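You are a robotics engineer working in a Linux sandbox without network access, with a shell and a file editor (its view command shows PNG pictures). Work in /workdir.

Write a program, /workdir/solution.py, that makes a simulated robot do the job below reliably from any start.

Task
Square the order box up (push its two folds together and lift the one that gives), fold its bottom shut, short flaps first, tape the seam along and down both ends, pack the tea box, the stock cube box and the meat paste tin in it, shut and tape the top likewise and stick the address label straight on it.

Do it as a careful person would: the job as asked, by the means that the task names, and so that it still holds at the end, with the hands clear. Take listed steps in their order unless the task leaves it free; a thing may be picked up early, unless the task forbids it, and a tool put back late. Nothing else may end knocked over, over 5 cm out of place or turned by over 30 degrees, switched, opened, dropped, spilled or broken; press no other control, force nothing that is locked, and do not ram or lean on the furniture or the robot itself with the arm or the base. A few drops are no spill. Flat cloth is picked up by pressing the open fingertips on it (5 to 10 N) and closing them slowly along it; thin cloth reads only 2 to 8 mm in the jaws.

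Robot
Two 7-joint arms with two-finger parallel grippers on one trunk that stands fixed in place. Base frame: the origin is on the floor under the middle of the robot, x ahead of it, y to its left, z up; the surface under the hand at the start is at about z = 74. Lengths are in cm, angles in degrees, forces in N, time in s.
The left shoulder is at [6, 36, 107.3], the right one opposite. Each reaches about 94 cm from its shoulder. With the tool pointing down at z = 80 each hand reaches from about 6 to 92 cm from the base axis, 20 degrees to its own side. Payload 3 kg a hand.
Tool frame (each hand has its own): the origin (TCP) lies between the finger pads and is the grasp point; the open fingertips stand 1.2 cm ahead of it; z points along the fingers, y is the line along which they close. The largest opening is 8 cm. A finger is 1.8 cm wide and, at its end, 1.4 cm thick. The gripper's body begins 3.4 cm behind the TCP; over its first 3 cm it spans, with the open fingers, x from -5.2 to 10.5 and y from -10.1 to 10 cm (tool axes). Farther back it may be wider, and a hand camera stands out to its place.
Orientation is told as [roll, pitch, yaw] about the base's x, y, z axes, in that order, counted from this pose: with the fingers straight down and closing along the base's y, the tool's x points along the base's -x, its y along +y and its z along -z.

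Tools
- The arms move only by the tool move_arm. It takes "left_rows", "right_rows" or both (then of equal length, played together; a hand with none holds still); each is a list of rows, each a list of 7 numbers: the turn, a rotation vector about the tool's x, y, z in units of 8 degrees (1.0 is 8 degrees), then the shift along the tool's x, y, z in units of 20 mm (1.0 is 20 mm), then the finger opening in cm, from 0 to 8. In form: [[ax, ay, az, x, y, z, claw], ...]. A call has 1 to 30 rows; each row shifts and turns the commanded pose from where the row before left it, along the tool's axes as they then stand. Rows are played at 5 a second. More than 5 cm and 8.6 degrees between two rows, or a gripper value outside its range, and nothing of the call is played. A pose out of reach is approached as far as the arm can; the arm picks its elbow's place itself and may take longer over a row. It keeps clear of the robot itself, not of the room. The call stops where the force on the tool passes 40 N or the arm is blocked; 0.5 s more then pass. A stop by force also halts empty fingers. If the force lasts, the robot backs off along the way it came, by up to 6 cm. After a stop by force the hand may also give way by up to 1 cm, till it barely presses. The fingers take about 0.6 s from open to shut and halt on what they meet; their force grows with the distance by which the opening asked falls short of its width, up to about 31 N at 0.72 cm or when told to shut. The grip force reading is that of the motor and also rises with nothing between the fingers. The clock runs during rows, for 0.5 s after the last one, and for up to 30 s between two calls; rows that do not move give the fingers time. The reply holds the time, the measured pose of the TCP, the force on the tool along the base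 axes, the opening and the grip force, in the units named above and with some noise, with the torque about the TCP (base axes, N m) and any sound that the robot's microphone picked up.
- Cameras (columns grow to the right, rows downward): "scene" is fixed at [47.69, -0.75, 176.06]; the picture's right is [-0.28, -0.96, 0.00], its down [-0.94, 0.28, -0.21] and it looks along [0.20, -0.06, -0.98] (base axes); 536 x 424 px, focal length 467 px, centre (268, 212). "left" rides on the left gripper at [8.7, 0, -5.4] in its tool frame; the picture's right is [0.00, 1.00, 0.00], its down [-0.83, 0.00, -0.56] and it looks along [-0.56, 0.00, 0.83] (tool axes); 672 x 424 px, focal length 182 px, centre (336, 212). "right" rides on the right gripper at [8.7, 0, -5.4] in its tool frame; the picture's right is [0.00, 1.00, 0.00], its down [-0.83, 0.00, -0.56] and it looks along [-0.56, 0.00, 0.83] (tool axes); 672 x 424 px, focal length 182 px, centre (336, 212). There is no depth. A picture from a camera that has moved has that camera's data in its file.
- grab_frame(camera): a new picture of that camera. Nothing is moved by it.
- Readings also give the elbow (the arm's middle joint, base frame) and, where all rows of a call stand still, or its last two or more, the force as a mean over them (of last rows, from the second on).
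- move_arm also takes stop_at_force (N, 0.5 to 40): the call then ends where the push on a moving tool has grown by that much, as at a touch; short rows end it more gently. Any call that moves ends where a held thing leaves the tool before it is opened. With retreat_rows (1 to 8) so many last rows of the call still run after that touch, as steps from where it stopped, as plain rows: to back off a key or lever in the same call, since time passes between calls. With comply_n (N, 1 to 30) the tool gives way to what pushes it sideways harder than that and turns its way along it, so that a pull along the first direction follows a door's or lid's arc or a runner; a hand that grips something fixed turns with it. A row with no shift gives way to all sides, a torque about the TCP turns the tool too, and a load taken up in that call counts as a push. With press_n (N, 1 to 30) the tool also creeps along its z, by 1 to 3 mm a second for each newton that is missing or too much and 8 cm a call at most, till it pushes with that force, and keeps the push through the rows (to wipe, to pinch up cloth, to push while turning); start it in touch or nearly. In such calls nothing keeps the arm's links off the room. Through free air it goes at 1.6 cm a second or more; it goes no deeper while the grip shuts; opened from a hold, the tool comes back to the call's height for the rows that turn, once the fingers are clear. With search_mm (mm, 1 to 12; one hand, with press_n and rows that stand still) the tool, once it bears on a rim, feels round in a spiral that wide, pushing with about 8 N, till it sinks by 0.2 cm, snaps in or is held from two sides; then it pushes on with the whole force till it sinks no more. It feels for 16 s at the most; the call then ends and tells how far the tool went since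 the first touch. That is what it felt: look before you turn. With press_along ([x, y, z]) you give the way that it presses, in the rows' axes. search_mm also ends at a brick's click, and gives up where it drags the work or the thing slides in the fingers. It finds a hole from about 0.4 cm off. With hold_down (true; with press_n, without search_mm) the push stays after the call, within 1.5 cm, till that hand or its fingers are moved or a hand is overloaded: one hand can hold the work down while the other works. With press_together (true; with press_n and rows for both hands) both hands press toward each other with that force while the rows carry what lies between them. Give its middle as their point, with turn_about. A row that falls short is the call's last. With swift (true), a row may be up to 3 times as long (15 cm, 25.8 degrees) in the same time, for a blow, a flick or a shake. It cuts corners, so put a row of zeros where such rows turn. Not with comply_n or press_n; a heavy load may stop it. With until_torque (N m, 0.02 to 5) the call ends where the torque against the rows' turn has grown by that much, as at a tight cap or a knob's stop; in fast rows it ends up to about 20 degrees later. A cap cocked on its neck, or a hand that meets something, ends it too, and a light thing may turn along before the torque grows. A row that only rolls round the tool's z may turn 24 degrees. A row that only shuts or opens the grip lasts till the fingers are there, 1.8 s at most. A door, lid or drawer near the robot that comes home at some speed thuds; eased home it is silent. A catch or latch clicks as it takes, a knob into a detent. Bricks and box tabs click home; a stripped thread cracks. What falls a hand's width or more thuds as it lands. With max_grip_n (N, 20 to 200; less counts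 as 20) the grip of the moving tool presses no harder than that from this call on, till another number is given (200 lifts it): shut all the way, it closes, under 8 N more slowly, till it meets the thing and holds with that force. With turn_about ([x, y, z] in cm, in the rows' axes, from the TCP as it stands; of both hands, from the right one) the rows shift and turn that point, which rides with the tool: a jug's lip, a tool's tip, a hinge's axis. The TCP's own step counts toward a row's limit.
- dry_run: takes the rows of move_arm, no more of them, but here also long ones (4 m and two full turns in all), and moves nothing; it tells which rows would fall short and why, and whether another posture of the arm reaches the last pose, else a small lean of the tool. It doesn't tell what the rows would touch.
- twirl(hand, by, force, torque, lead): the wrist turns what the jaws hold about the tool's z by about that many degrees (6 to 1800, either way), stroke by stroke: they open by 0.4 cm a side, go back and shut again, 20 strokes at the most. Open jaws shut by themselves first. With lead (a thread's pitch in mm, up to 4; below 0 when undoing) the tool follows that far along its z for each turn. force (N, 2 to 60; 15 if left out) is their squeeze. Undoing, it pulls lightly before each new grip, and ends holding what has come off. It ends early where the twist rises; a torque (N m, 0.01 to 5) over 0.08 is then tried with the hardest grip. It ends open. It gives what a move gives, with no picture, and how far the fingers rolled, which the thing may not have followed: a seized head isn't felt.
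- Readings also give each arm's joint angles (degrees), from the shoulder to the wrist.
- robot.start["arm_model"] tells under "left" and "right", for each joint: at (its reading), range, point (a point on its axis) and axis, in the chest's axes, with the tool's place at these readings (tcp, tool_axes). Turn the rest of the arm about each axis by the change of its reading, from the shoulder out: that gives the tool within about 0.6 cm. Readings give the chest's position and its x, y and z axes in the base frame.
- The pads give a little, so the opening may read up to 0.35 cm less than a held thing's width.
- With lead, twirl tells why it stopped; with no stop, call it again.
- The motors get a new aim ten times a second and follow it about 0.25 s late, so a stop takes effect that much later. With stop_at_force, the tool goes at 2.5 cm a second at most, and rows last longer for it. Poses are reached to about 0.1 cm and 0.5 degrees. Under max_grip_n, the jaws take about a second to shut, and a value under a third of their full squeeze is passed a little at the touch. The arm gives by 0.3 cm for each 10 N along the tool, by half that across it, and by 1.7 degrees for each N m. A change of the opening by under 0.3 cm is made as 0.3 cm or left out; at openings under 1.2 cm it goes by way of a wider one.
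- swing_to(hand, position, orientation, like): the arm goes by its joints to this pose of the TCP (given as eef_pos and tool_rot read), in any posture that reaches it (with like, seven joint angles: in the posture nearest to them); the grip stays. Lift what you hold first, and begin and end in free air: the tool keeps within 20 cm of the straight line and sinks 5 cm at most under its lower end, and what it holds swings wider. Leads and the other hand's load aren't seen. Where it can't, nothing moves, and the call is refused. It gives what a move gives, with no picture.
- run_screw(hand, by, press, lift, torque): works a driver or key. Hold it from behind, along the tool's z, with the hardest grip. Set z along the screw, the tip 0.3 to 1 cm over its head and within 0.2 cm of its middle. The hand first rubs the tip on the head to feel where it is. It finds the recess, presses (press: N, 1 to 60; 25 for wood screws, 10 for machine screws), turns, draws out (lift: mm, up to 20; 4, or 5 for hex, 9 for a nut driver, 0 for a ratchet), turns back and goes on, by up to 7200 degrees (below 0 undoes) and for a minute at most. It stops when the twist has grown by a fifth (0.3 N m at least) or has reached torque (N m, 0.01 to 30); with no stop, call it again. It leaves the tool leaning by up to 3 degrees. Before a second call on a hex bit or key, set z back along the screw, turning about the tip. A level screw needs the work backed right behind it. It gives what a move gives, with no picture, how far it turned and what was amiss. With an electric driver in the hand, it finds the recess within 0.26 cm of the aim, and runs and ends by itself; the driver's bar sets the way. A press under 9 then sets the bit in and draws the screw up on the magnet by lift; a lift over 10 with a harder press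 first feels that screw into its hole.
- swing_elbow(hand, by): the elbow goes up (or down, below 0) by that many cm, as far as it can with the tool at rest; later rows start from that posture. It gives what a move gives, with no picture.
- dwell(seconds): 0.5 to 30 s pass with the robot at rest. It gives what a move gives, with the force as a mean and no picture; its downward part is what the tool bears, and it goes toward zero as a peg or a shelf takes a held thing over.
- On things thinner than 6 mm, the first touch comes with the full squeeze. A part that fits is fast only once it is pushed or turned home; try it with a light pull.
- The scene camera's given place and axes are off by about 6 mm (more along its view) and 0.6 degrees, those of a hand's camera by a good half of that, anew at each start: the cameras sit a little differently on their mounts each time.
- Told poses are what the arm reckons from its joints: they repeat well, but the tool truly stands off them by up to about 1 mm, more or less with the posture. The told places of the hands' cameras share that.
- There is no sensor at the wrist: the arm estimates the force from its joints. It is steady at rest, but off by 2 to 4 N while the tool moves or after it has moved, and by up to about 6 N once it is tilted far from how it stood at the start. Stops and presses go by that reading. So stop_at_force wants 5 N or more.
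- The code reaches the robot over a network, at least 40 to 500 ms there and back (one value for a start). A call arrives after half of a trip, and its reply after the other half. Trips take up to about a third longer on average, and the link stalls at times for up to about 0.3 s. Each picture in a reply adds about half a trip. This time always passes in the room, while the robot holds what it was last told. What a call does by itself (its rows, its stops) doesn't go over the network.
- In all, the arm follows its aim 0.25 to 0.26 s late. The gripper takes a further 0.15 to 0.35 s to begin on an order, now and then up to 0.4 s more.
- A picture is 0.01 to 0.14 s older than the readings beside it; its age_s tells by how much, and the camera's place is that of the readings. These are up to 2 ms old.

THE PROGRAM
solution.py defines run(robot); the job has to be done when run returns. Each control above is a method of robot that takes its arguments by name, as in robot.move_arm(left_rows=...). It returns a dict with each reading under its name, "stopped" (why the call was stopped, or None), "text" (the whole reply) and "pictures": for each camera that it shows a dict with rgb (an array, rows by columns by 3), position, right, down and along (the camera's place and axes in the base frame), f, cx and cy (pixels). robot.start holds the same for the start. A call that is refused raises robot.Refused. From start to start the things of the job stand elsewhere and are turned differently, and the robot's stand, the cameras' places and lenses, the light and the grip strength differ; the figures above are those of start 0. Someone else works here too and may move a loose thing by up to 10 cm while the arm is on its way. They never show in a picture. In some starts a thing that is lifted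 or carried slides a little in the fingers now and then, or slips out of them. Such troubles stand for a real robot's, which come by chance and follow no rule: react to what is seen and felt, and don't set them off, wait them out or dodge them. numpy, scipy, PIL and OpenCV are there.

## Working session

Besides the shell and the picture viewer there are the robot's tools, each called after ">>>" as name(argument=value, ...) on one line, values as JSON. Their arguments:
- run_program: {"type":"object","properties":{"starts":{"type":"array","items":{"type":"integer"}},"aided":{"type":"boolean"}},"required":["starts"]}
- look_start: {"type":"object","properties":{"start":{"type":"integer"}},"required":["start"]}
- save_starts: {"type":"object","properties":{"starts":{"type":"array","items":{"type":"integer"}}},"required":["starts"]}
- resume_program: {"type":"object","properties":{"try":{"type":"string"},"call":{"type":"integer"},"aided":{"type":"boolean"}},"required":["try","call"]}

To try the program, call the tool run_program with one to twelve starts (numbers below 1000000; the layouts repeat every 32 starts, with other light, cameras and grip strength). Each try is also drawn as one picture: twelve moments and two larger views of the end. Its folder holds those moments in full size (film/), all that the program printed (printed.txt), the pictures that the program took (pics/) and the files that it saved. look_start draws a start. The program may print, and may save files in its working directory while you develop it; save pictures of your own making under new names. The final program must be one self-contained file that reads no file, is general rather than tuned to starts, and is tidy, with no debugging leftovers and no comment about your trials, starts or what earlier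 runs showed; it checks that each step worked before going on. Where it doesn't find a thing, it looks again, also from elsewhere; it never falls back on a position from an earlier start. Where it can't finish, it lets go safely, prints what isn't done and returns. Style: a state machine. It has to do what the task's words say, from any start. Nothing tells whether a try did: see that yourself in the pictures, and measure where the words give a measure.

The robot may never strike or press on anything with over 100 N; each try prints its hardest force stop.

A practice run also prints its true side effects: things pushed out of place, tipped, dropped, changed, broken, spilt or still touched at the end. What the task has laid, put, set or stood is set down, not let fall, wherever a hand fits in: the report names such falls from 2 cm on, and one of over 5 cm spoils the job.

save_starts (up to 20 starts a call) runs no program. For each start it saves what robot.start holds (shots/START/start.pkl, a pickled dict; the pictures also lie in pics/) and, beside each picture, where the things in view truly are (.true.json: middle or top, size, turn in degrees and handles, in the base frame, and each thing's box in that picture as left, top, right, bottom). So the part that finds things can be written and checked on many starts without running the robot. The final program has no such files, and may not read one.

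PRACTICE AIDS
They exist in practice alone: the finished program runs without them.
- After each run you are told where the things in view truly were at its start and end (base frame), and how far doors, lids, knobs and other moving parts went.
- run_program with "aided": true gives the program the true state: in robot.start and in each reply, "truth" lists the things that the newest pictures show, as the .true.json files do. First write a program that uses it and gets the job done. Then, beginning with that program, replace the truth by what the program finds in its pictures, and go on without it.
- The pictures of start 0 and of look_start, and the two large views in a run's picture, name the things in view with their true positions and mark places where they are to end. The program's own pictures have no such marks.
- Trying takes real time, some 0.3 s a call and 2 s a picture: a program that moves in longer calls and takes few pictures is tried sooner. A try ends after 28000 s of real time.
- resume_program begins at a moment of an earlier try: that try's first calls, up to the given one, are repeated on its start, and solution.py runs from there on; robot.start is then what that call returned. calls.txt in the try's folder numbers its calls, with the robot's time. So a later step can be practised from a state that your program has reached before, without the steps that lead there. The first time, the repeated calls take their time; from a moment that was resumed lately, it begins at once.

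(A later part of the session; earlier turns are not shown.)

View /workdir/v/a.png

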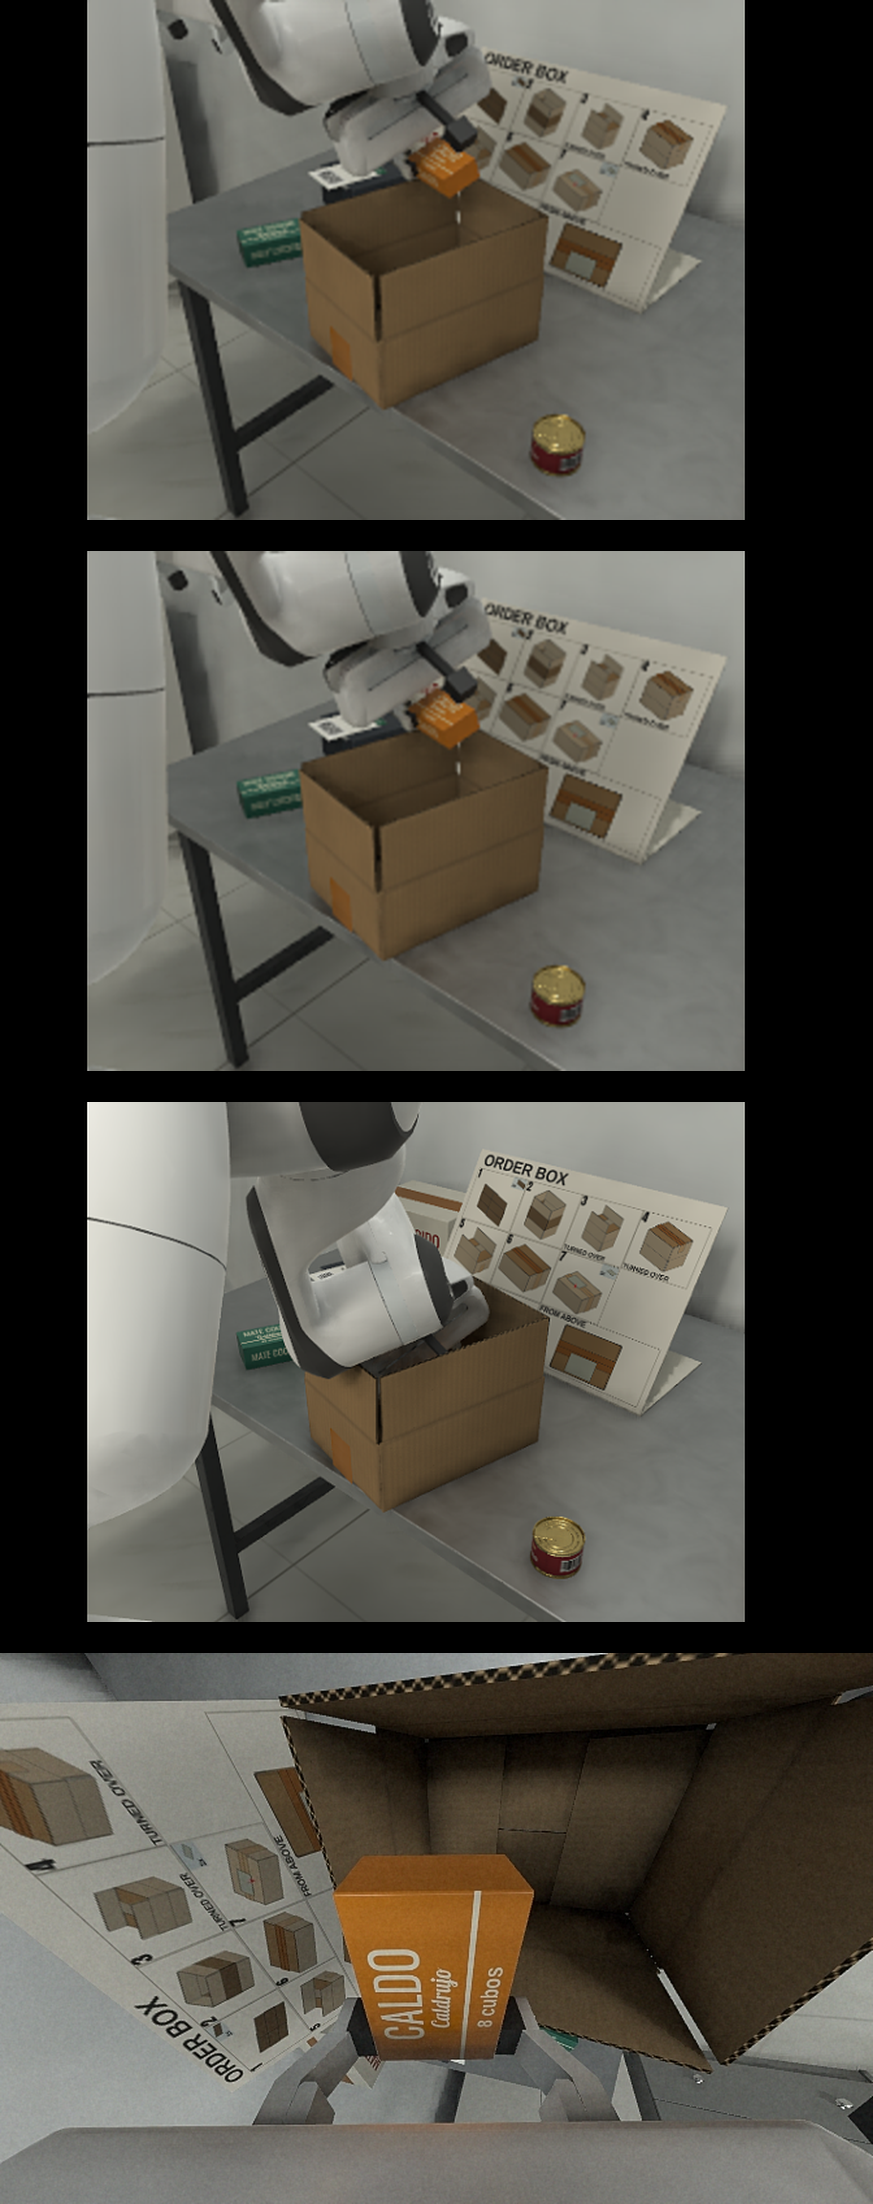

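```bash
cd /workdir && ls && cat src/a_base.py
```

```text
e.py
e_square.py
k1.py
k2.py
kin.py
lay.py
lib0.py
lib1.py
mk.py
pics
pl.sh
runs
shots
solution.py
src
st1.py
start0
tab.py
tab2.py
v
vis.py
zoom.py
"""Erect, fill, tape and label the order box with two arms.

The job is a state machine (class Job). Each state looks with the hand cameras,
acts, checks the result and names the next state.

A pose is a pair (position, axes): the TCP in the base frame and a matrix whose
columns are the tool's x, y and z. Lengths are in cm, angles in degrees.
"""
from dataclasses import dataclass, replace
from itertools import product

import cv2
import numpy as np
from scipy.optimize import least_squares
from scipy.spatial.transform import Rotation

X, Y, Z = np.eye(3)
TABLE = 74.0
SIDE = {'left': 1, 'right': -1}
SHOULDER = {hand: np.array([6.0, 36.0 * side, 107.3]) for hand, side in SIDE.items()}
TOOL_DOWN = np.diag([-1.0, 1.0, -1.0])

# The order box.
LENGTH, WIDTH, WALL, FLAP, BOARD = 24.0, 17.0, 10.1, 8.5, 0.35
HALF_LENGTH, HALF_WIDTH = LENGTH / 2 + BOARD, WIDTH / 2 + BOARD
TUBE = WALL + 2 * FLAP

# The tape gun: its roller in the tool frame of the hand that holds it.
ROLLER, ROLLER_RADIUS = np.array([-17.25, -3.3, 0.0]), 1.25
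HANDLE_WIDTH = 2.2


class Setback(Exception):
    """A step has not worked."""


def check(condition, trouble):
    if not condition:
        raise Setback(trouble)


# ---------------------------------------------------------------- geometry

def sind(angle):
    return np.sin(np.radians(angle))


def cosd(angle):
    return np.cos(np.radians(angle))


def unit(vector):
    return np.asarray(vector, float) / np.linalg.norm(vector)


def heading(angle):
    return np.array([cosd(angle), sind(angle), 0.0])


def bearing(vector):
    return np.degrees(np.arctan2(vector[1], vector[0]))


def wrap(angle, period=360):
    return (angle + period / 2) % period - period / 2


def rot(axis, angle):
    return Rotation.from_rotvec(unit(axis) * np.radians(angle)).as_matrix()


def axes(z, x):
    """Tool axes with the fingers along z and the camera's side toward x."""
    z = unit(z)
    x = unit(x - z * (x @ z))
    return np.column_stack([x, np.cross(z, x), z])


def placing(tool_point, point, tool_axes):
    """The pose that brings a point of the tool to a point of the room."""
    return point - tool_axes @ np.asarray(tool_point, float), tool_axes


def shifted(pose, shift):
    return pose[0] + shift, pose[1]


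def turn_between(start, end):
    return Rotation.from_matrix(start.T @ end).as_rotvec()


@dataclass
class Spot:
    """A place on the table with a direction."""
    x: float
    y: float
    yaw: float

    @property
    def centre(self):
        return np.array([self.x, self.y, TABLE])

    @property
    def along(self):
        return heading(self.yaw)

    @property
    def across(self):
        return heading(self.yaw + 90)

    def point(self, along=0.0, across=0.0, up=0.0):
        return self.centre + along * self.along + across * self.across + up * Z

    def moved(self, along=0.0, across=0.0):
        return Spot(*self.point(along, across)[:2], self.yaw)

    def distance(self, other):
        return np.hypot(self.x - other.x, self.y - other.y)


# ------------------------------------------------------------------ motion

class Arms:
    """Turns paths of poses into rows and keeps the latest readings."""

    def __init__(self, robot):
        self.robot = robot
        self.reading = robot.start
        self.claw = {hand: 8.0 for hand in SIDE}
        self.aim = {hand: self.pose(hand) for hand in SIDE}
        self.heard = ''

    def pose(self, hand):
        turn = Rotation.from_euler('xyz', self.reading[hand + '_tool_rot'], degrees=True)
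        return np.array(self.reading[hand + '_eef_pos'], float), turn.as_matrix() @ TOOL_DOWN

    def point(self, hand, tool_point):
        position, tool_axes = self.pose(hand)
        return position + tool_axes @ tool_point

    def force(self, hand):
        return np.array(self.reading[hand + '_wrist_force'], float)

    def squeeze(self, leftward):
        """How hard the two hands push toward each other."""
        return (self.force('left') - self.force('right')) @ leftward / 2

    def width(self, hand):
        return self.reading[hand + '_width']

    def sync(self, *hands):
        for hand in hands:
            self.aim[hand] = self.pose(hand)

    def rows(self, hand, poses):
        rows, (position, tool_axes) = [], self.aim[hand]
        for next_position, next_axes in poses:
            turn = np.degrees(turn_between(tool_axes, next_axes)) / 8
            shift = tool_axes.T @ (next_position - position) / 2
            rows.append([*turn.tolist(), *shift.tolist(), float(self.claw[hand])])
            position, tool_axes = next_position, next_axes
        return rows

    def subdivide(self, path, step, turn, pivot):
        """One pose a row for each hand. The tool's point pivot goes in straight lines."""
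        fine = {hand: [] for hand in path[0]}
        last = self.aim
        for poses in path:
            starts = {hand: last[hand][0] + last[hand][1] @ pivot for hand in fine}
            shifts = {hand: poses[hand][0] + poses[hand][1] @ pivot - starts[hand] for hand in fine}
            turns = {hand: turn_between(last[hand][1], poses[hand][1]) for hand in fine}
            count = int(np.ceil(max(max(np.linalg.norm(shifts[hand]) / step,
                                        np.degrees(np.linalg.norm(turns[hand])) / turn, 0.5)
                                    for hand in fine) - 1e-6))
            for hand, k in product(fine, np.arange(1, count + 1) / count):
                tool_axes = last[hand][1] @ Rotation.from_rotvec(k * turns[hand]).as_matrix()
                fine[hand].append(placing(pivot, starts[hand] + k * shifts[hand], tool_axes))
            last = poses
        return fine

    def move(self, path, step=4.5, turn=8.0, claw=None, pivot=np.zeros(3), **options):
        """Play a list of {hand: pose}, at most step cm and turn degrees a row. False if stopped."""
        fine = self.subdivide(path, step, turn, pivot)
        if claw is not None:
            self.claw.update(dict.fromkeys(fine, claw))
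        self.heard = ''
        for first in range(0, len(next(iter(fine.values()))), 30):
            part = {hand: poses[first:first + 30] for hand, poses in fine.items()}
            rows = {hand + '_rows': self.rows(hand, poses) for hand, poses in part.items()}
            self.reading = self.robot.move_arm(**rows, **options)
            self.heard += ' '.join(line for line in self.reading['text'].splitlines() if line.startswith('heard'))
            self.aim = {**self.aim, **{hand: poses[-1] for hand, poses in part.items()}}
            short = any(np.linalg.norm(self.pose(hand)[0] - self.aim[hand][0]) > 2.0 for hand in part)
            if self.reading['stopped'] or short:
                self.sync(*part)
                return False
        return True

    def go(self, hand, *poses, **options):
        return self.move([{hand: pose} for pose in poses], **options)

    def shift(self, shifts, **options):
        return self.move([{hand: shifted(self.aim[hand], by) for hand, by in shifts.items()}], **options)

    def travel(self, path, **options):
        """A move through free air, which has to arrive."""
        self.sync(*path[0])
        check(self.move(path, **options), 'an arm did not reach its place')

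    def grip(self, hand, opening, **options):
        self.go(hand, self.aim[hand], self.aim[hand], claw=opening, **options)
        return self.width(hand)

    def reaches(self, hand, *poses):
        return 'every row is in reach' in self.robot.dry_run(**{hand + '_rows': self.rows(hand, poses)})['text']

    def bear_down(self, hand, force, unloaded):
        """From a touch, press down until the hand bears that force more than unloaded."""
        for _ in range(4):
            missing = force - (self.force(hand) - unloaded)[2]
            if missing < 2:
                return
            self.shift({hand: -min(missing / 35, 0.4) * Z})
```

```bash
cd /workdir && cat src/c_job.py
```

```text
# --------------------------------------------------------------- clearance

def gripper_outline(opening):
    """Points on the outside of a gripper, in its tool frame."""
    body = product((-2.2, 2.2), np.linspace(-10, 10, 9), (-3.4, -10))
    block = product((-5.2,), (-1.5, 1.5), (-4.6, -8))
    camera = product((6, 8, 10.5), (-1.5, 1.5), (-4.6, -7.5))
    wrist = [(5 * cosd(a), 5 * sind(a), z) for a in range(0, 360, 45) for z in (-14, -20)]
    fingers = product((-0.9, 0.9), np.outer((-1, 1), (opening / 2, opening / 2 + 1.4)).ravel(), (1.2,))
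    return np.array([*body, *block, *camera, *wrist, *fingers], float)


def clearance(points, spot, size):
    """How far the points keep from a block that stands on the table; below 0 inside it."""
    local = (np.atleast_2d(points) - spot.centre) @ np.column_stack([spot.along, spot.across, Z])
    excess = np.abs(local) - [size[0] / 2, size[1] / 2, size[2]]
    return np.min(np.linalg.norm(np.maximum(excess, 0), axis=1) + np.minimum(excess.max(axis=1), 0))


def pointing_down(swing, tilt=0.0):
    """Tool axes with the camera swung round from the robot's side and lowered by tilt."""
    return rot(Z, swing) @ TOOL_DOWN @ rot(Y, -tilt)


def spare_reach(hand, pose):
    """How much farther the arm could stretch with the tool pointing about downward."""
    return 78.0 - np.linalg.norm((pose[0] - 20 * pose[1][:, 2] - SHOULDER[hand])[:2])


# --------------------------------------------------------------------- job

@dataclass(frozen=True)
class Clamp:
    """Both hands' fingertips against opposite walls of the box. They slide if they lean much."""
    spot: Spot      # under the point between the hands
    half: float     # from that point to the walls
    height: float
    rolls: tuple    # of the left and the right hand, from the camera pointing up
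    gap: float = 0.0
    turn: float = 0.0

    TIP = np.array([0.9, 0.0, 1.2])
    LEAN = 12

    def but(self, **changes):
        return replace(self, **changes)

    def poses(self, *gaps):
        across, poses = self.spot.across, {}
        for (hand, side), roll, gap in zip(SIDE.items(), self.rolls, gaps or [self.gap] * 2):
            tool_axes = rot(across, roll + self.turn) @ axes(-side * across * cosd(self.LEAN) - Z * sind(self.LEAN), Z)
            poses[hand] = placing(self.TIP, self.spot.point(0, side * (self.half + gap), self.height), tool_axes)
        return poses


@dataclass(frozen=True)
class Stowage:
    """How one of the goods is held and where it goes on the floor of the box."""
    place: tuple        # its middle, along and across the box
    camera_side: int    # toward which long wall the hand camera points
    overhang: float     # how far its middle lies from the TCP toward the camera
    grip_height: float  # the TCP above its underside
    tilt: float = 0.0
    lean: float = 0.0


# The hand all but fills the box, and the short flaps sweep its ends when they are
# creased. So the goods go in near the middle, the lowest first.
STOWAGE = {
    'stock cube box': Stowage((3.65, -0.3), -1, 2.7, 2.1, lean=20.0),
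    'meat paste tin': Stowage((-1.4, 4.95), -1, 0.0, 3.0, tilt=25.0),
    'tea box': Stowage((-1.75, -3.2), 1, -0.15, 3.5),
}

STEPS = ['square the box up', 'fold the bottom shut', 'tape the bottom', 'pack the goods',
         'fold the top shut', 'tape the top', 'stick the label on']


class Job:
    """The state machine. Each state is a method that returns the next one."""

    TRIES = 4

    def __init__(self, robot):
        self.arms = Arms(robot)
        self.eyes = Eyes(robot)
        self.box = None
        self.bench = None
        self.things = {}
        self.gun_home = None
        self.upright = False
        self.packed = []
        self.done = []

    def run(self, state='survey'):
        setbacks = {}
        while state:
            try:
                state = self.step(state)
            except (Setback, self.arms.robot.Refused) as trouble:
                print(f'{state}: {trouble}')
                setbacks[state] = setbacks.get(state, 0) + 1
                self.withdraw()
                if setbacks[state] == self.TRIES:
                    break
        missing = [step for step in STEPS if step not in self.done]
        print('Not done: ' + ', '.join(missing) if missing else 'The order is packed, taped and labelled.')

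    def step(self, state):
        return getattr(self, state)()

    def withdraw(self):
        pass

    # ---- shared moves

    @property
    def deck(self):
        """The height of the shut end of the box."""
        return 10.64 if self.upright else 18.87

    def lookout(self, hand, spot):
        return spot.centre + [-13.0, 22.0 * SIDE[hand], 39.0], pointing_down(0, tilt=20)

    def stand_back(self, spot=None):
        self.arms.travel([{hand: self.lookout(hand, spot or self.box) for hand in SIDE}], claw=8)

    def find_box(self, shape):
        self.stand_back()
        self.box = self.eyes.box(shape, self.box, self.upright)
        return self.box

    def rise(self, height, *hands):
        """Lift the hands straight up to at least that height over the table."""
        hands = hands or SIDE
        self.arms.sync(*hands)
        self.arms.shift({hand: max(0, TABLE + height - self.arms.aim[hand][0][2]) * Z for hand in hands})

    def tighten(self, clamp, unloaded):
        """Close both hands on the box until they hold it."""
        while True:
            self.arms.move([clamp.poses()], step=0.4)
            missing = 11 - (self.arms.squeeze(clamp.spot.across) - unloaded)
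            if missing < 1.5:
                return clamp
            clamp = clamp.but(gap=clamp.gap - min(missing / 35, 0.3))
            check(clamp.gap > -1.4, 'the hands found no box between them')

    def quarter_turn(self, clamp, unloaded, spot, height):
        """Lift the box, turn its near side up, set it down and let go. Returns the open clamp."""
        arms = self.arms
        turning = [clamp.but(spot=spot, height=22, turn=turn) for turn in range(15, 91, 15)]
        check(arms.move([held.poses() for held in [clamp.but(height=22)] + turning], step=1.5),
              'the box met something as it was turned')
        check(arms.squeeze(spot.across) - unloaded > 3, 'the box slipped from the hands')
        clamp = turning[-1].but(height=height + 0.1)
        arms.move([clamp.but(height=height + 3).poses()], step=1.5)
        arms.move([clamp.poses(), clamp.poses(), clamp.poses(2, 2)], step=0.4)
        return clamp.but(gap=2)

    def let_go(self, clamp):
        self.arms.move([clamp.but(height=clamp.height + 6, gap=3).poses(), clamp.but(height=34, gap=8).poses()])

    # ---- states

    def survey(self):
        self.stand_back(Spot(66, -4, 0))
        self.box = self.eyes.box('flat', None, False)
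        self.things = {name: self.eyes.thing(name, SIDE) for name in SIZE}
        self.gun_home = self.things['tape gun']
        return 'square'

    def choose_bench(self):
        """Where to work: within easy reach, about where the blank lay and clear of the other things."""
        def merit(spot):
            room = min(clearance(spot.centre, other, SIZE[name]) - (21 if name == 'label feeder' else 17.5)
                       for name, other in self.things.items())
            return min(room, 0) + 0.1 * min(room, 4) - 0.05 * abs(spot.y + 8) - 0.1 * abs(spot.x - 62)
        xs = np.maximum(np.arange(60, 66), self.box.x - 11)
        return max((Spot(x, self.box.y + dy, -12) for x, dy in product(xs, range(-12, 13))), key=merit)

    def square(self):
        """Push the folds together, lift the one that gives and bend it well past upright."""
        arms = self.arms

        def hands(shear, squeeze, lift=0.0, roll=None, lean=None, shift=0.0):
            """Finger sides at both folds. Sheared far over, the tube rolls on its lower edge."""
            u, v = self.box.along, self.box.across
            if roll is None:
                roll = np.interp(shear, (40, 80), (0, 1)) * np.degrees(
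                    np.arctan2(WIDTH * sind(shear), LENGTH + WIDTH * cosd(shear)))
                lift += np.interp(shear, (7, 22, 60, 80), (0, 3, 3, 0)) if cramped else 0
            if lean is None:
                lean = max(0, shear - roll - 42) - (np.interp(shear, (10, 25), (22, 0)) if cramped else 0)
            left = LENGTH * (v * cosd(roll) + Z * sind(roll))
            right = WIDTH * (-v * cosd(shear - roll) + Z * sind(shear - roll))
            edge = self.box.point(0, -shift - (left + right) @ v / 2, BOARD + lift)
            gap = np.interp(shear, (2, 90), (0, 0.25)) - squeeze
            steep = shear - roll - lean
            dodge = max(0, 4.3 * sind(steep) - 5.8 * cosd(steep)) / sind(shear - roll)
            return {'left': placing((-0.9, 0, 1.2), edge + left + (gap + dodge) * v, rot(u, -lean) @ axes(-Z, v)),
                    'right': placing((-0.9, 0, 1.0), edge + right - gap * v, axes(-Z, -v))}

        cramped = False
        position, tool_axes = hands(2, -0.8)['left']
        outline = position + gripper_outline(4) @ tool_axes.T
        cramped = clearance(outline, self.things['label feeder'], SIZE['label feeder']) < 1.5
        arms.travel([hands(2, 0, 14)], claw=4)
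        self.box = self.eyes.box('flat', self.box, False)
        self.bench = self.choose_bench()

        # Coming down inside the folds and moving out nudges aside what lies too near them.
        arms.travel([hands(2, 2, 5)])
        check(arms.move([hands(2, 2, 1), hands(2, -0.8, 1), hands(2, -0.8)], step=0.5, stop_at_force=12),
              'the fingers met something on their way to the folds')
        unloaded = arms.squeeze(self.box.across)
        arms.move([hands(2, 0.4), hands(7, 0.4), hands(7, 0.9)], step=0.2)
        check(arms.squeeze(self.box.across) - unloaded > 6, 'the fingers found no folds to push')
        shears = np.linspace(7, 131, 22)[1:]
        check(arms.move([hands(shear, np.interp(shear, (7, 25), (0.9, 0.4))) for shear in shears], step=1.2),
              'the blank jammed')
        arms.move([hands(120, 0.4), hands(110, 0.4), hands(103, 0.4, roll=30, shift=1),
                   hands(98, 0.4, roll=20, lean=36, shift=2), hands(92, 0.4, roll=10, lean=30, shift=3),
                   hands(86, 0.4, roll=4, lean=20, shift=3), hands(80, 0.4, roll=0, lean=10, shift=3)], step=1.2)
        arms.move([hands(80, -2, roll=0, lean=10, shift=3), hands(80, -3, 3, roll=0, lean=0, shift=3)], step=0.5)
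        arms.shift({'left': 14 * Z, 'right': 2 * Z - 3 * self.box.across})
        self.rise(26)
        self.box = Spot(*self.box.point(0, -5)[:2], self.box.yaw)
        return 'stand_on_end'

    def stand_on_end(self):
        """Clamp the tube between the hands and stand it up with its bottom flaps on top."""
        arms, tube = self.arms, self.find_box('lying')
        hold, toward_bottom = 12.0, 1.2
        # The two pairs of fingertips stand at an angle, so only a square tube fits between them.
        clamp = Clamp(tube.moved(-toward_bottom), HALF_LENGTH, hold, rolls=(-55, -25))
        arms.travel([clamp.but(height=29).poses(3, 6)], claw=4.5)
        check(arms.move([clamp.but(height=hold - 1.3).poses(2, 5)], step=2), 'a hand met something beside the tube')
        unloaded = arms.squeeze(tube.across)
        arms.move([clamp.but(height=hold - 1.3).poses(0.3, 2), clamp.but(height=hold - 0.4).poses(0, 0.8),
                   clamp.poses(-0.2, -0.2)], step=0.4)
        clamp = self.tighten(clamp.but(height=hold + 0.3, gap=-0.4), unloaded)
        clamp = self.tighten(clamp.but(height=hold + 1.5), unloaded)
        spot = Spot(self.bench.x + hold - HALF_WIDTH, self.bench.y, 0)
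        self.let_go(self.quarter_turn(clamp, unloaded, spot, TUBE / 2 + toward_bottom))
        self.box = replace(self.bench, yaw=-90)
        self.done.append('square the box up')
        return 'fold_short_flaps'

    def fold_short_flaps(self):
        """Bend both short flaps far into the box, so that they spring back only to level."""
        arms, box = self.arms, self.find_box('open')
        hinge = self.deck - 0.62
        crosswise = abs(box.yaw) > 45

        def hands(angle, radius, gap=0.0, up=0.0):
            poses = {}
            for hand, side in SIDE.items():
                out = -side * box.along
                aside = -box.across if crosswise else side * box.across
                tool_axes = rot(np.cross(Z, out), np.interp(angle, (0, 50), (-15, 0))) @ axes(
                    -Z, aside * cosd(28) + out * sind(28))
                inner = -np.sign(tool_axes[:, 1] @ out)
                tip = (np.interp(angle, (70, 100), (0, 0.9)), inner * np.interp(angle, (70, 100), (5.4, 4.0)), 1.2)
                flap, face = Z * cosd(angle) - out * sind(angle), out * cosd(angle) + Z * sind(angle)
                point = box.point(up=hinge + up) + LENGTH / 2 * out + 2 * aside + radius * flap + (BOARD + gap) * face
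                poses[hand] = placing(tip, point, tool_axes)
            return poses

        def fold(angles):
            return [hands(angle, np.interp(angle, (0, 90, 128, 135), (7, 5, 4, 3.8))) for angle in angles]

        arms.travel([hands(0, 7, 1.8, 5)], claw=8)
        check(arms.move([hands(0, 7, 1.8)], step=0.5, stop_at_force=10), 'a finger came down on a flap')
        check(arms.move(fold(range(0, 121, 10)), step=1), 'the short flaps jammed')
        check(arms.move(fold(range(125, 166, 5)), step=0.4, stop_at_force=14), 'the short flaps met something')
        arms.move(fold([165]) * 10)
        arms.move([hands(angle, 4.2) for angle in range(150, 69, -10)], step=1)
        self.rise(self.deck + 14)
        return 'turn_lengthwise' if crosswise else 'fold_long_flaps'

    def turn_lengthwise(self):
        """Take the box by a long flap and slide it round until its seam points away from the robot."""
        arms, box = self.arms, self.find_box('short flaps shut')

        def pinch(k, up=0.0):
            spot = Spot(*(np.array([box.x, box.y, box.yaw]) * (1 - k)
                          + np.array([self.bench.x, self.bench.y, self.bench.yaw]) * k))
            return spot.point(0, -(WIDTH + BOARD) / 2, self.deck + FLAP - 2.3 + up), axes(-Z, spot.along)

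        arms.travel([{'right': pinch(0, 8)}], claw=5)
        check(arms.go('right', pinch(0), step=2), 'the hand came down on the box')
        check(0.15 < arms.grip('right', 0) < 0.8, 'the jaws missed the flap')
        check(arms.go('right', *map(pinch, np.linspace(0, 1, 13)[1:]), step=1.5), 'the box met something')
        arms.grip('right', 4)
        arms.go('right', pinch(1, 8))
        arms.travel([{'right': pinch(0.3, 12)}])
        self.box = self.bench
        return 'fold_long_flaps'

    def fold_long_flaps(self):
        arms, box = self.arms, self.find_box('short flaps shut')

        def hands(angle, gap=0.0, up=0.0):
            poses = {}
            for hand, side in SIDE.items():
                out = side * box.across
                flap, face = Z * cosd(angle) - out * sind(angle), out * cosd(angle) + Z * sind(angle)
                point = (box.point(0, side * WIDTH / 2, self.deck - 0.27 + up)
                         + max(3.75, 6 - angle / 40) * flap + (BOARD + gap) * face)
                poses[hand] = placing((np.interp(angle, (55, 75), (-0.9, 0.9)), 0, 1.2), point,
                                      rot(np.cross(Z, out), 25) @ axes(-Z, out))
            return poses

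        arms.travel([hands(0, 3, 8)], claw=5)
        arms.move([hands(0, 1.5)], step=2)
        check(arms.move([hands(angle) for angle in range(0, 61, 10)], step=1, stop_at_force=15),
              'the long flaps jammed on the short ones')
        arms.move([hands(angle) for angle in (70, 80, 90, 98)], step=1)
        arms.move([hands(angle) for angle in range(80, 19, -10)], step=1)
        arms.move([hands(20, 3, 10)])
        self.done.append('fold the top shut' if self.upright else 'fold the bottom shut')
        return 'tape'

    def tape(self):
        self.find_box('long flaps ajar')
        self.hold_flaps()
        self.take_gun()
        self.run_tape()
        self.return_gun()
        self.rise(self.deck + 12, 'left')
        self.done.append('tape the top' if self.upright else 'tape the bottom')
        return 'label' if self.upright else 'turn_upright'

    def hold_flaps(self):
        """The left hand holds both long flaps down near the robot's end."""
        def pose(up):
            return placing((0.9, 0, 1.2), self.box.point(-8, 0, self.deck + up),
                           rot(self.box.across, -25) @ axes(-Z, -self.box.along))

        self.arms.travel([{'left': pose(10)}], claw=8)
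        unloaded = self.arms.force('left')
        check(self.arms.go('left', pose(-0.2), step=1), 'the long flaps would not go down')
        self.arms.bear_down('left', 22, unloaded)

    def hold_edge(self):
        """The left hand moves out of the gun's way and holds the box by its left edge."""
        arms, box = self.arms, self.box

        def pose(across, up):
            return placing((-0.9, 0, 1.2), box.point(2, across, self.deck + up),
                           axes(-box.across * sind(55) - Z * cosd(55), Z))

        position, tool_axes = arms.aim['left']
        aside = position + 8 * Z + 24 * box.across
        arms.go('left', (position + 5 * Z, tool_axes), (aside, axes(-Z, -box.along)), step=3)
        arms.travel([{'left': p} for p in ((aside, axes(-Z, -box.across)), pose(15, 4), pose(7.6, 1.2))], claw=6)
        unloaded = arms.force('left')
        arms.go('left', pose(7.6, -0.2), step=0.4)
        arms.bear_down('left', 20, unloaded)

    def gun_grip(self, gun, up=0.0):
        return gun.point(up=2.9 + up), axes(-Z, -gun.along)

    def take_gun(self):
        arms = self.arms
        arms.travel([{'right': shifted(self.gun_grip(self.things['tape gun'], 22), -6 * X)}], claw=8)
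        gun = self.things['tape gun'] = self.eyes.thing('tape gun', ['right'])
        arms.travel([{'right': self.gun_grip(gun, 6)}], claw=5)
        check(arms.go('right', self.gun_grip(gun), step=0.5, stop_at_force=10), 'the hand came down on the tape gun')
        check(abs(arms.grip('right', 0, max_grip_n=200) - HANDLE_WIDTH) < 0.25, 'the jaws missed the tape gun')
        arms.go('right', self.gun_grip(gun, 18), step=2.5)

    def gun_waiting(self):
        return self.box.point(4, -28, 29), axes(self.box.across, Z)

    def run_tape(self):
        """Roll the tape up the far end, along the seam and down the near end, and cut it."""
        arms, box = self.arms, self.box
        roller = ROLLER.copy()
        tail = -6.1

        def gun(along, up, tilt=0.0, across=0.0):
            return placing(roller, box.point(along, across, self.deck + up),
                           rot(box.across, -tilt) @ axes(box.across, Z))

        def roll(*points, **options):
            arrived = arms.go('right', *[gun(*point) for point in points], pivot=roller, **options)
            check(abs(arms.width('right') - HANDLE_WIDTH) < 0.4, 'the tape gun twisted in the jaws')
            return arrived

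        def roller_at():
            offset = arms.point('right', roller) - box.point(up=self.deck)
            return offset @ box.along, offset[2]

        arms.travel([{'right': pose} for pose in (self.gun_waiting(), gun(15.5, -2, 0, -15), gun(15.5, tail))],
                    step=2.5, turn=6)
        arms.sync('right')
        wall = HALF_LENGTH + ROLLER_RADIUS
        roll((wall - 0.95, tail), (wall - 0.95, -0.6), step=0.5)
        check('rip' in arms.heard, 'the tape did not take on the far end')
        roll((wall - 0.95, 0.85), (wall - 1.1, 1.35), (12, 1.6, 10), step=0.4, turn=4)
        roll((12, 0.3, 10), step=0.1, stop_at_force=6)
        roller[0] -= roller_at()[1] - ROLLER_RADIUS
        level = ROLLER_RADIUS - 0.22
        roll((12, level + 0.05, 10), (10, level, 18), (6, level, 20), step=0.5)
        self.hold_edge()
        roll((-10, level, 20), step=0.7)
        check('rip' in arms.heard, 'the tape did not take along the seam')
        roll((-11, level, 40), (-11.5, level - 0.25, 60), (-12.2, level - 0.35, 78), step=0.4, turn=5)
        roll((-13.5, 0.5, 78), (-14, -0.3, 78), (-14, -0.9, 78), step=0.3)
        roll(*[(-14, -0.9, 78)] * 5, press_n=6, press_along=(gun(0, 0, 78)[1].T @ box.along).tolist())
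        arms.sync('right')
        wall = roller_at()[0] + 0.45
        check(wall < -11, 'the roller found no near end')
        roll((wall, tail, 78), step=0.5)
        check('rip' in arms.heard, 'the tape did not take on the near end')
        for tilt in (46, 41, 37, 33):
            roll((wall, tail, tilt), step=0.5, turn=3)
            if 'snap' in arms.heard:
                break
        check('snap' in arms.heard, 'the tape was not cut')
        roll((wall - 5, tail, tilt), step=1)
        arms.go('right', gun(wall - 5, 0, tilt), gun(wall - 5, 0, 10, -24), step=2.5, turn=6)

    def return_gun(self):
        arms = self.arms
        arms.travel([{'right': self.gun_waiting()}, {'right': self.gun_grip(self.gun_home, 18)},
                     {'right': self.gun_grip(self.gun_home, 3)}], step=2.5, turn=6)
        arms.go('right', self.gun_grip(self.gun_home, -0.2), step=0.3, stop_at_force=7)
        arms.grip('right', 5)
        self.rise(24, 'right')
        self.things['tape gun'] = self.gun_home

    def turn_upright(self):
        """Clamp the box by its long walls and turn it over, resting it on its end half way."""
        arms, box = self.arms, self.find_box('shut')
        first_hold, last_hold, off_centre = 13.2, 9.0, 3.0
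        clamp = Clamp(box.moved(-off_centre), HALF_WIDTH, first_hold, rolls=(-35, -35), gap=2)
        arms.travel([clamp.but(height=28, gap=5).poses()], claw=4.5)
        check(arms.move([clamp.poses()], step=2), 'a hand met something beside the box')
        unloaded = arms.squeeze(box.across)
        clamp = self.tighten(clamp.but(gap=-0.4), unloaded)
        clamp = self.quarter_turn(clamp, unloaded, self.bench, HALF_LENGTH + off_centre)

        clamp = clamp.but(spot=self.bench.moved(self.deck - first_hold - last_hold), height=HALF_LENGTH + off_centre,
                          rolls=(-90, -90))
        arms.travel([clamp.but(turn=turn).poses() for turn in (75, 0)], turn=8)
        unloaded = arms.squeeze(box.across)
        clamp = self.tighten(clamp.but(turn=0, gap=-0.4), unloaded)
        self.let_go(self.quarter_turn(clamp, unloaded, self.bench.moved(off_centre), last_hold))
        self.box, self.upright = self.bench, True
        return 'pack'

    def pack(self):
        name = next(name for name in STOWAGE if name not in self.packed)
        self.find_box('open')
        self.things[name] = self.eyes.thing(name, SIDE)
        hand = 'left' if self.things[name].y > self.box.y else 'right'
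        if not self.grips(hand, name, self.things[name]):
            self.drag(hand, name)
            return 'pack'
        swing = self.pick(hand, name)
        self.stow(hand, name, swing)
        self.packed.append(name)
        del self.things[name]
        if len(self.packed) < len(STOWAGE):
            return 'pack'
        self.done.append('pack the goods')
        return 'fold_short_flaps'

    def room(self, points, name):
        """How far the points keep from the box and from all things but the one named."""
        blocks = [(spot, SIZE[other]) for other, spot in self.things.items() if other != name]
        blocks.append((self.box, (2 * HALF_LENGTH, 2 * HALF_WIDTH, self.deck + FLAP)))
        return min(clearance(points, *block) for block in blocks)

    def grips(self, hand, name, spot, margin=0.4):
        """The ways to take one of the goods from that spot, the best first, as (swing, pose)."""
        stowage = STOWAGE[name]
        easy = bearing(spot.centre - SHOULDER[hand]) - 30 * SIDE[hand]
        outline = gripper_outline(min(8, SIZE[name][1] + 2.4))
        ways = []
        for turn in range(0, 360, 20 if stowage.tilt else 180):
            swing = easy + wrap(spot.yaw + turn - easy)
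            tool_axes = pointing_down(swing, stowage.tilt)
            position = spot.point(up=stowage.grip_height) + stowage.overhang * heading(swing)
            room = min(self.room(position + outline @ tool_axes.T, name), spare_reach(hand, (position, tool_axes)))
            if room > margin and abs(swing - easy) < 125:
                ways.append((abs(swing - easy) / 100 - min(room, 2), swing, (position, tool_axes)))
        return [way[1:] for way in sorted(ways, key=lambda way: way[0])]

    def drag(self, hand, name):
        """Slide one of the goods, with the fingertips on its top, to where the hand can take it."""
        arms, spot, size = self.arms, self.things[name], SIZE[name]
        corners = np.array([spot.point(a * size[0] / 2, b * size[1] / 2, 1) for a, b in product((-1, 0, 1), repeat=2)])
        tight = min(self.room(corners, name), 1) - 0.1

        def helps(shift):
            goal = Spot(spot.x + shift[0], spot.y + shift[1], spot.yaw)
            return (goal.x >= min(spot.x, self.box.x - 7) and self.grips(hand, name, goal, margin=1.5)
                    and all(self.room(corners + k * shift, name) > tight for k in (0.2, 0.4, 0.6, 0.8, 1)))

        shifts = sorted((np.array([dx, dy, 0.0]) for dx, dy in product(range(-16, 17, 2), repeat=2)), key=np.linalg.norm)
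        shift = next(filter(helps, shifts), None)
        check(shift is not None, f'there is no room to take the {name}')
        ahead = bearing(spot.centre - SHOULDER[hand])
        top = spot.point(up=size[2]) + unit(shift) * 1.2 + spot.along * (unit(shift) @ spot.along) * (size[0] - size[1]) / 2
        poses = [placing((0.9, 0, 1.2), top, rot(heading(ahead + 90), -10) @ pointing_down(ahead - SIDE[hand] * turn))
                 for turn in range(-30, 91, 15)]
        outline = gripper_outline(1)
        pose = max(poses, key=lambda pose: min(3, *(self.room(pose[0] + k * shift + outline @ pose[1].T, name)
                                                    for k in (0, 0.5, 1))))
        arms.travel([{hand: shifted(pose, 22 * Z - 8 * heading(ahead))}, {hand: shifted(pose, 2 * Z)}], claw=1)
        arms.go(hand, shifted(pose, -0.4 * Z), step=0.3, stop_at_force=6)
        arms.sync(hand)
        arms.shift({hand: shift}, step=0.6, press_n=7, press_along=(pose[1].T @ -Z).tolist())
        self.rise(24, hand)

    def pick(self, hand, name):
        arms, width = self.arms, SIZE[name][1]
        swing, pose = self.grips(hand, name, self.things[name])[0]
        arms.travel([{hand: (pose[0] + 26 * Z - 6 * X, pointing_down(swing / 2))}, {hand: shifted(pose, 11 * Z)}])
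        self.things[name] = self.eyes.thing(name, [hand])
        ways = self.grips(hand, name, self.things[name], margin=0)
        check(ways, f'there is no room to take the {name}')
        swing, pose = min(ways, key=lambda way: np.linalg.norm(turn_between(pose[1], way[1][1])))
        arms.travel([{hand: shifted(pose, 4 * Z)}], claw=min(8, width + 2.4))
        check(arms.go(hand, pose, step=0.5, stop_at_force=8), f'the hand came down on the {name}')
        check(abs(arms.grip(hand, 0, max_grip_n=20) - width + 0.1) < 0.4, f'the jaws missed the {name}')
        arms.go(hand, shifted(pose, 8 * Z), step=2)
        return swing

    def stow(self, hand, name, swing):
        arms, box, stowage = self.arms, self.box, STOWAGE[name]
        width = SIZE[name][1]
        final_swing = box.yaw - 90 * stowage.camera_side
        level = pointing_down(final_swing)
        tool_axes = rot(box.across, -stowage.lean) @ pointing_down(final_swing, stowage.tilt)
        # It comes down on the lower edge of its near side.
        edge = (rot(box.across, -stowage.lean) @ (stowage.overhang * level[:, 0] - width / 2 * box.along
                                                   - stowage.grip_height * Z))
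        position = box.point(stowage.place[0] - width / 2, stowage.place[1], BOARD) - edge
        entry = box.point(2.3 if stowage.lean else 0.7 * stowage.place[0],
                          -stowage.camera_side * (4.95 if stowage.tilt else 2.65), 25)
        start = arms.aim[hand][0]
        arms.travel([{hand: (start + (TABLE + 25 - start[2]) * Z - 3 * X, pointing_down(swing, stowage.tilt))},
                     {hand: ((start + entry) / 2 * (1, 1, 0) + (TABLE + 26) * Z,
                             pointing_down((swing + final_swing) / 2, stowage.tilt))},
                     {hand: (entry, tool_axes)}], step=3)
        self.eyes.thing(name, [hand])
        check(arms.go(hand, (entry - 14 * Z, tool_axes), (position + 4 * Z, tool_axes), step=0.5, stop_at_force=8),
              f'the {name} met the box on its way in')
        if not arms.go(hand, (position, tool_axes), step=0.3, stop_at_force=6):
            check(arms.pose(hand)[0][2] - position[2] < 1.6, f'the {name} came down on something')
            arms.shift({hand: 0.15 * Z})
        arms.grip(hand, width + 0.7)
        arms.go(hand, (position + 4 * Z, tool_axes), (entry - 14 * Z, tool_axes), (entry, tool_axes), step=1.5)
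        self.eyes.thing(name, [hand])

    def label(self):
        self.find_box('shut')
        return None


def run(robot):
    Job(robot).run()
```

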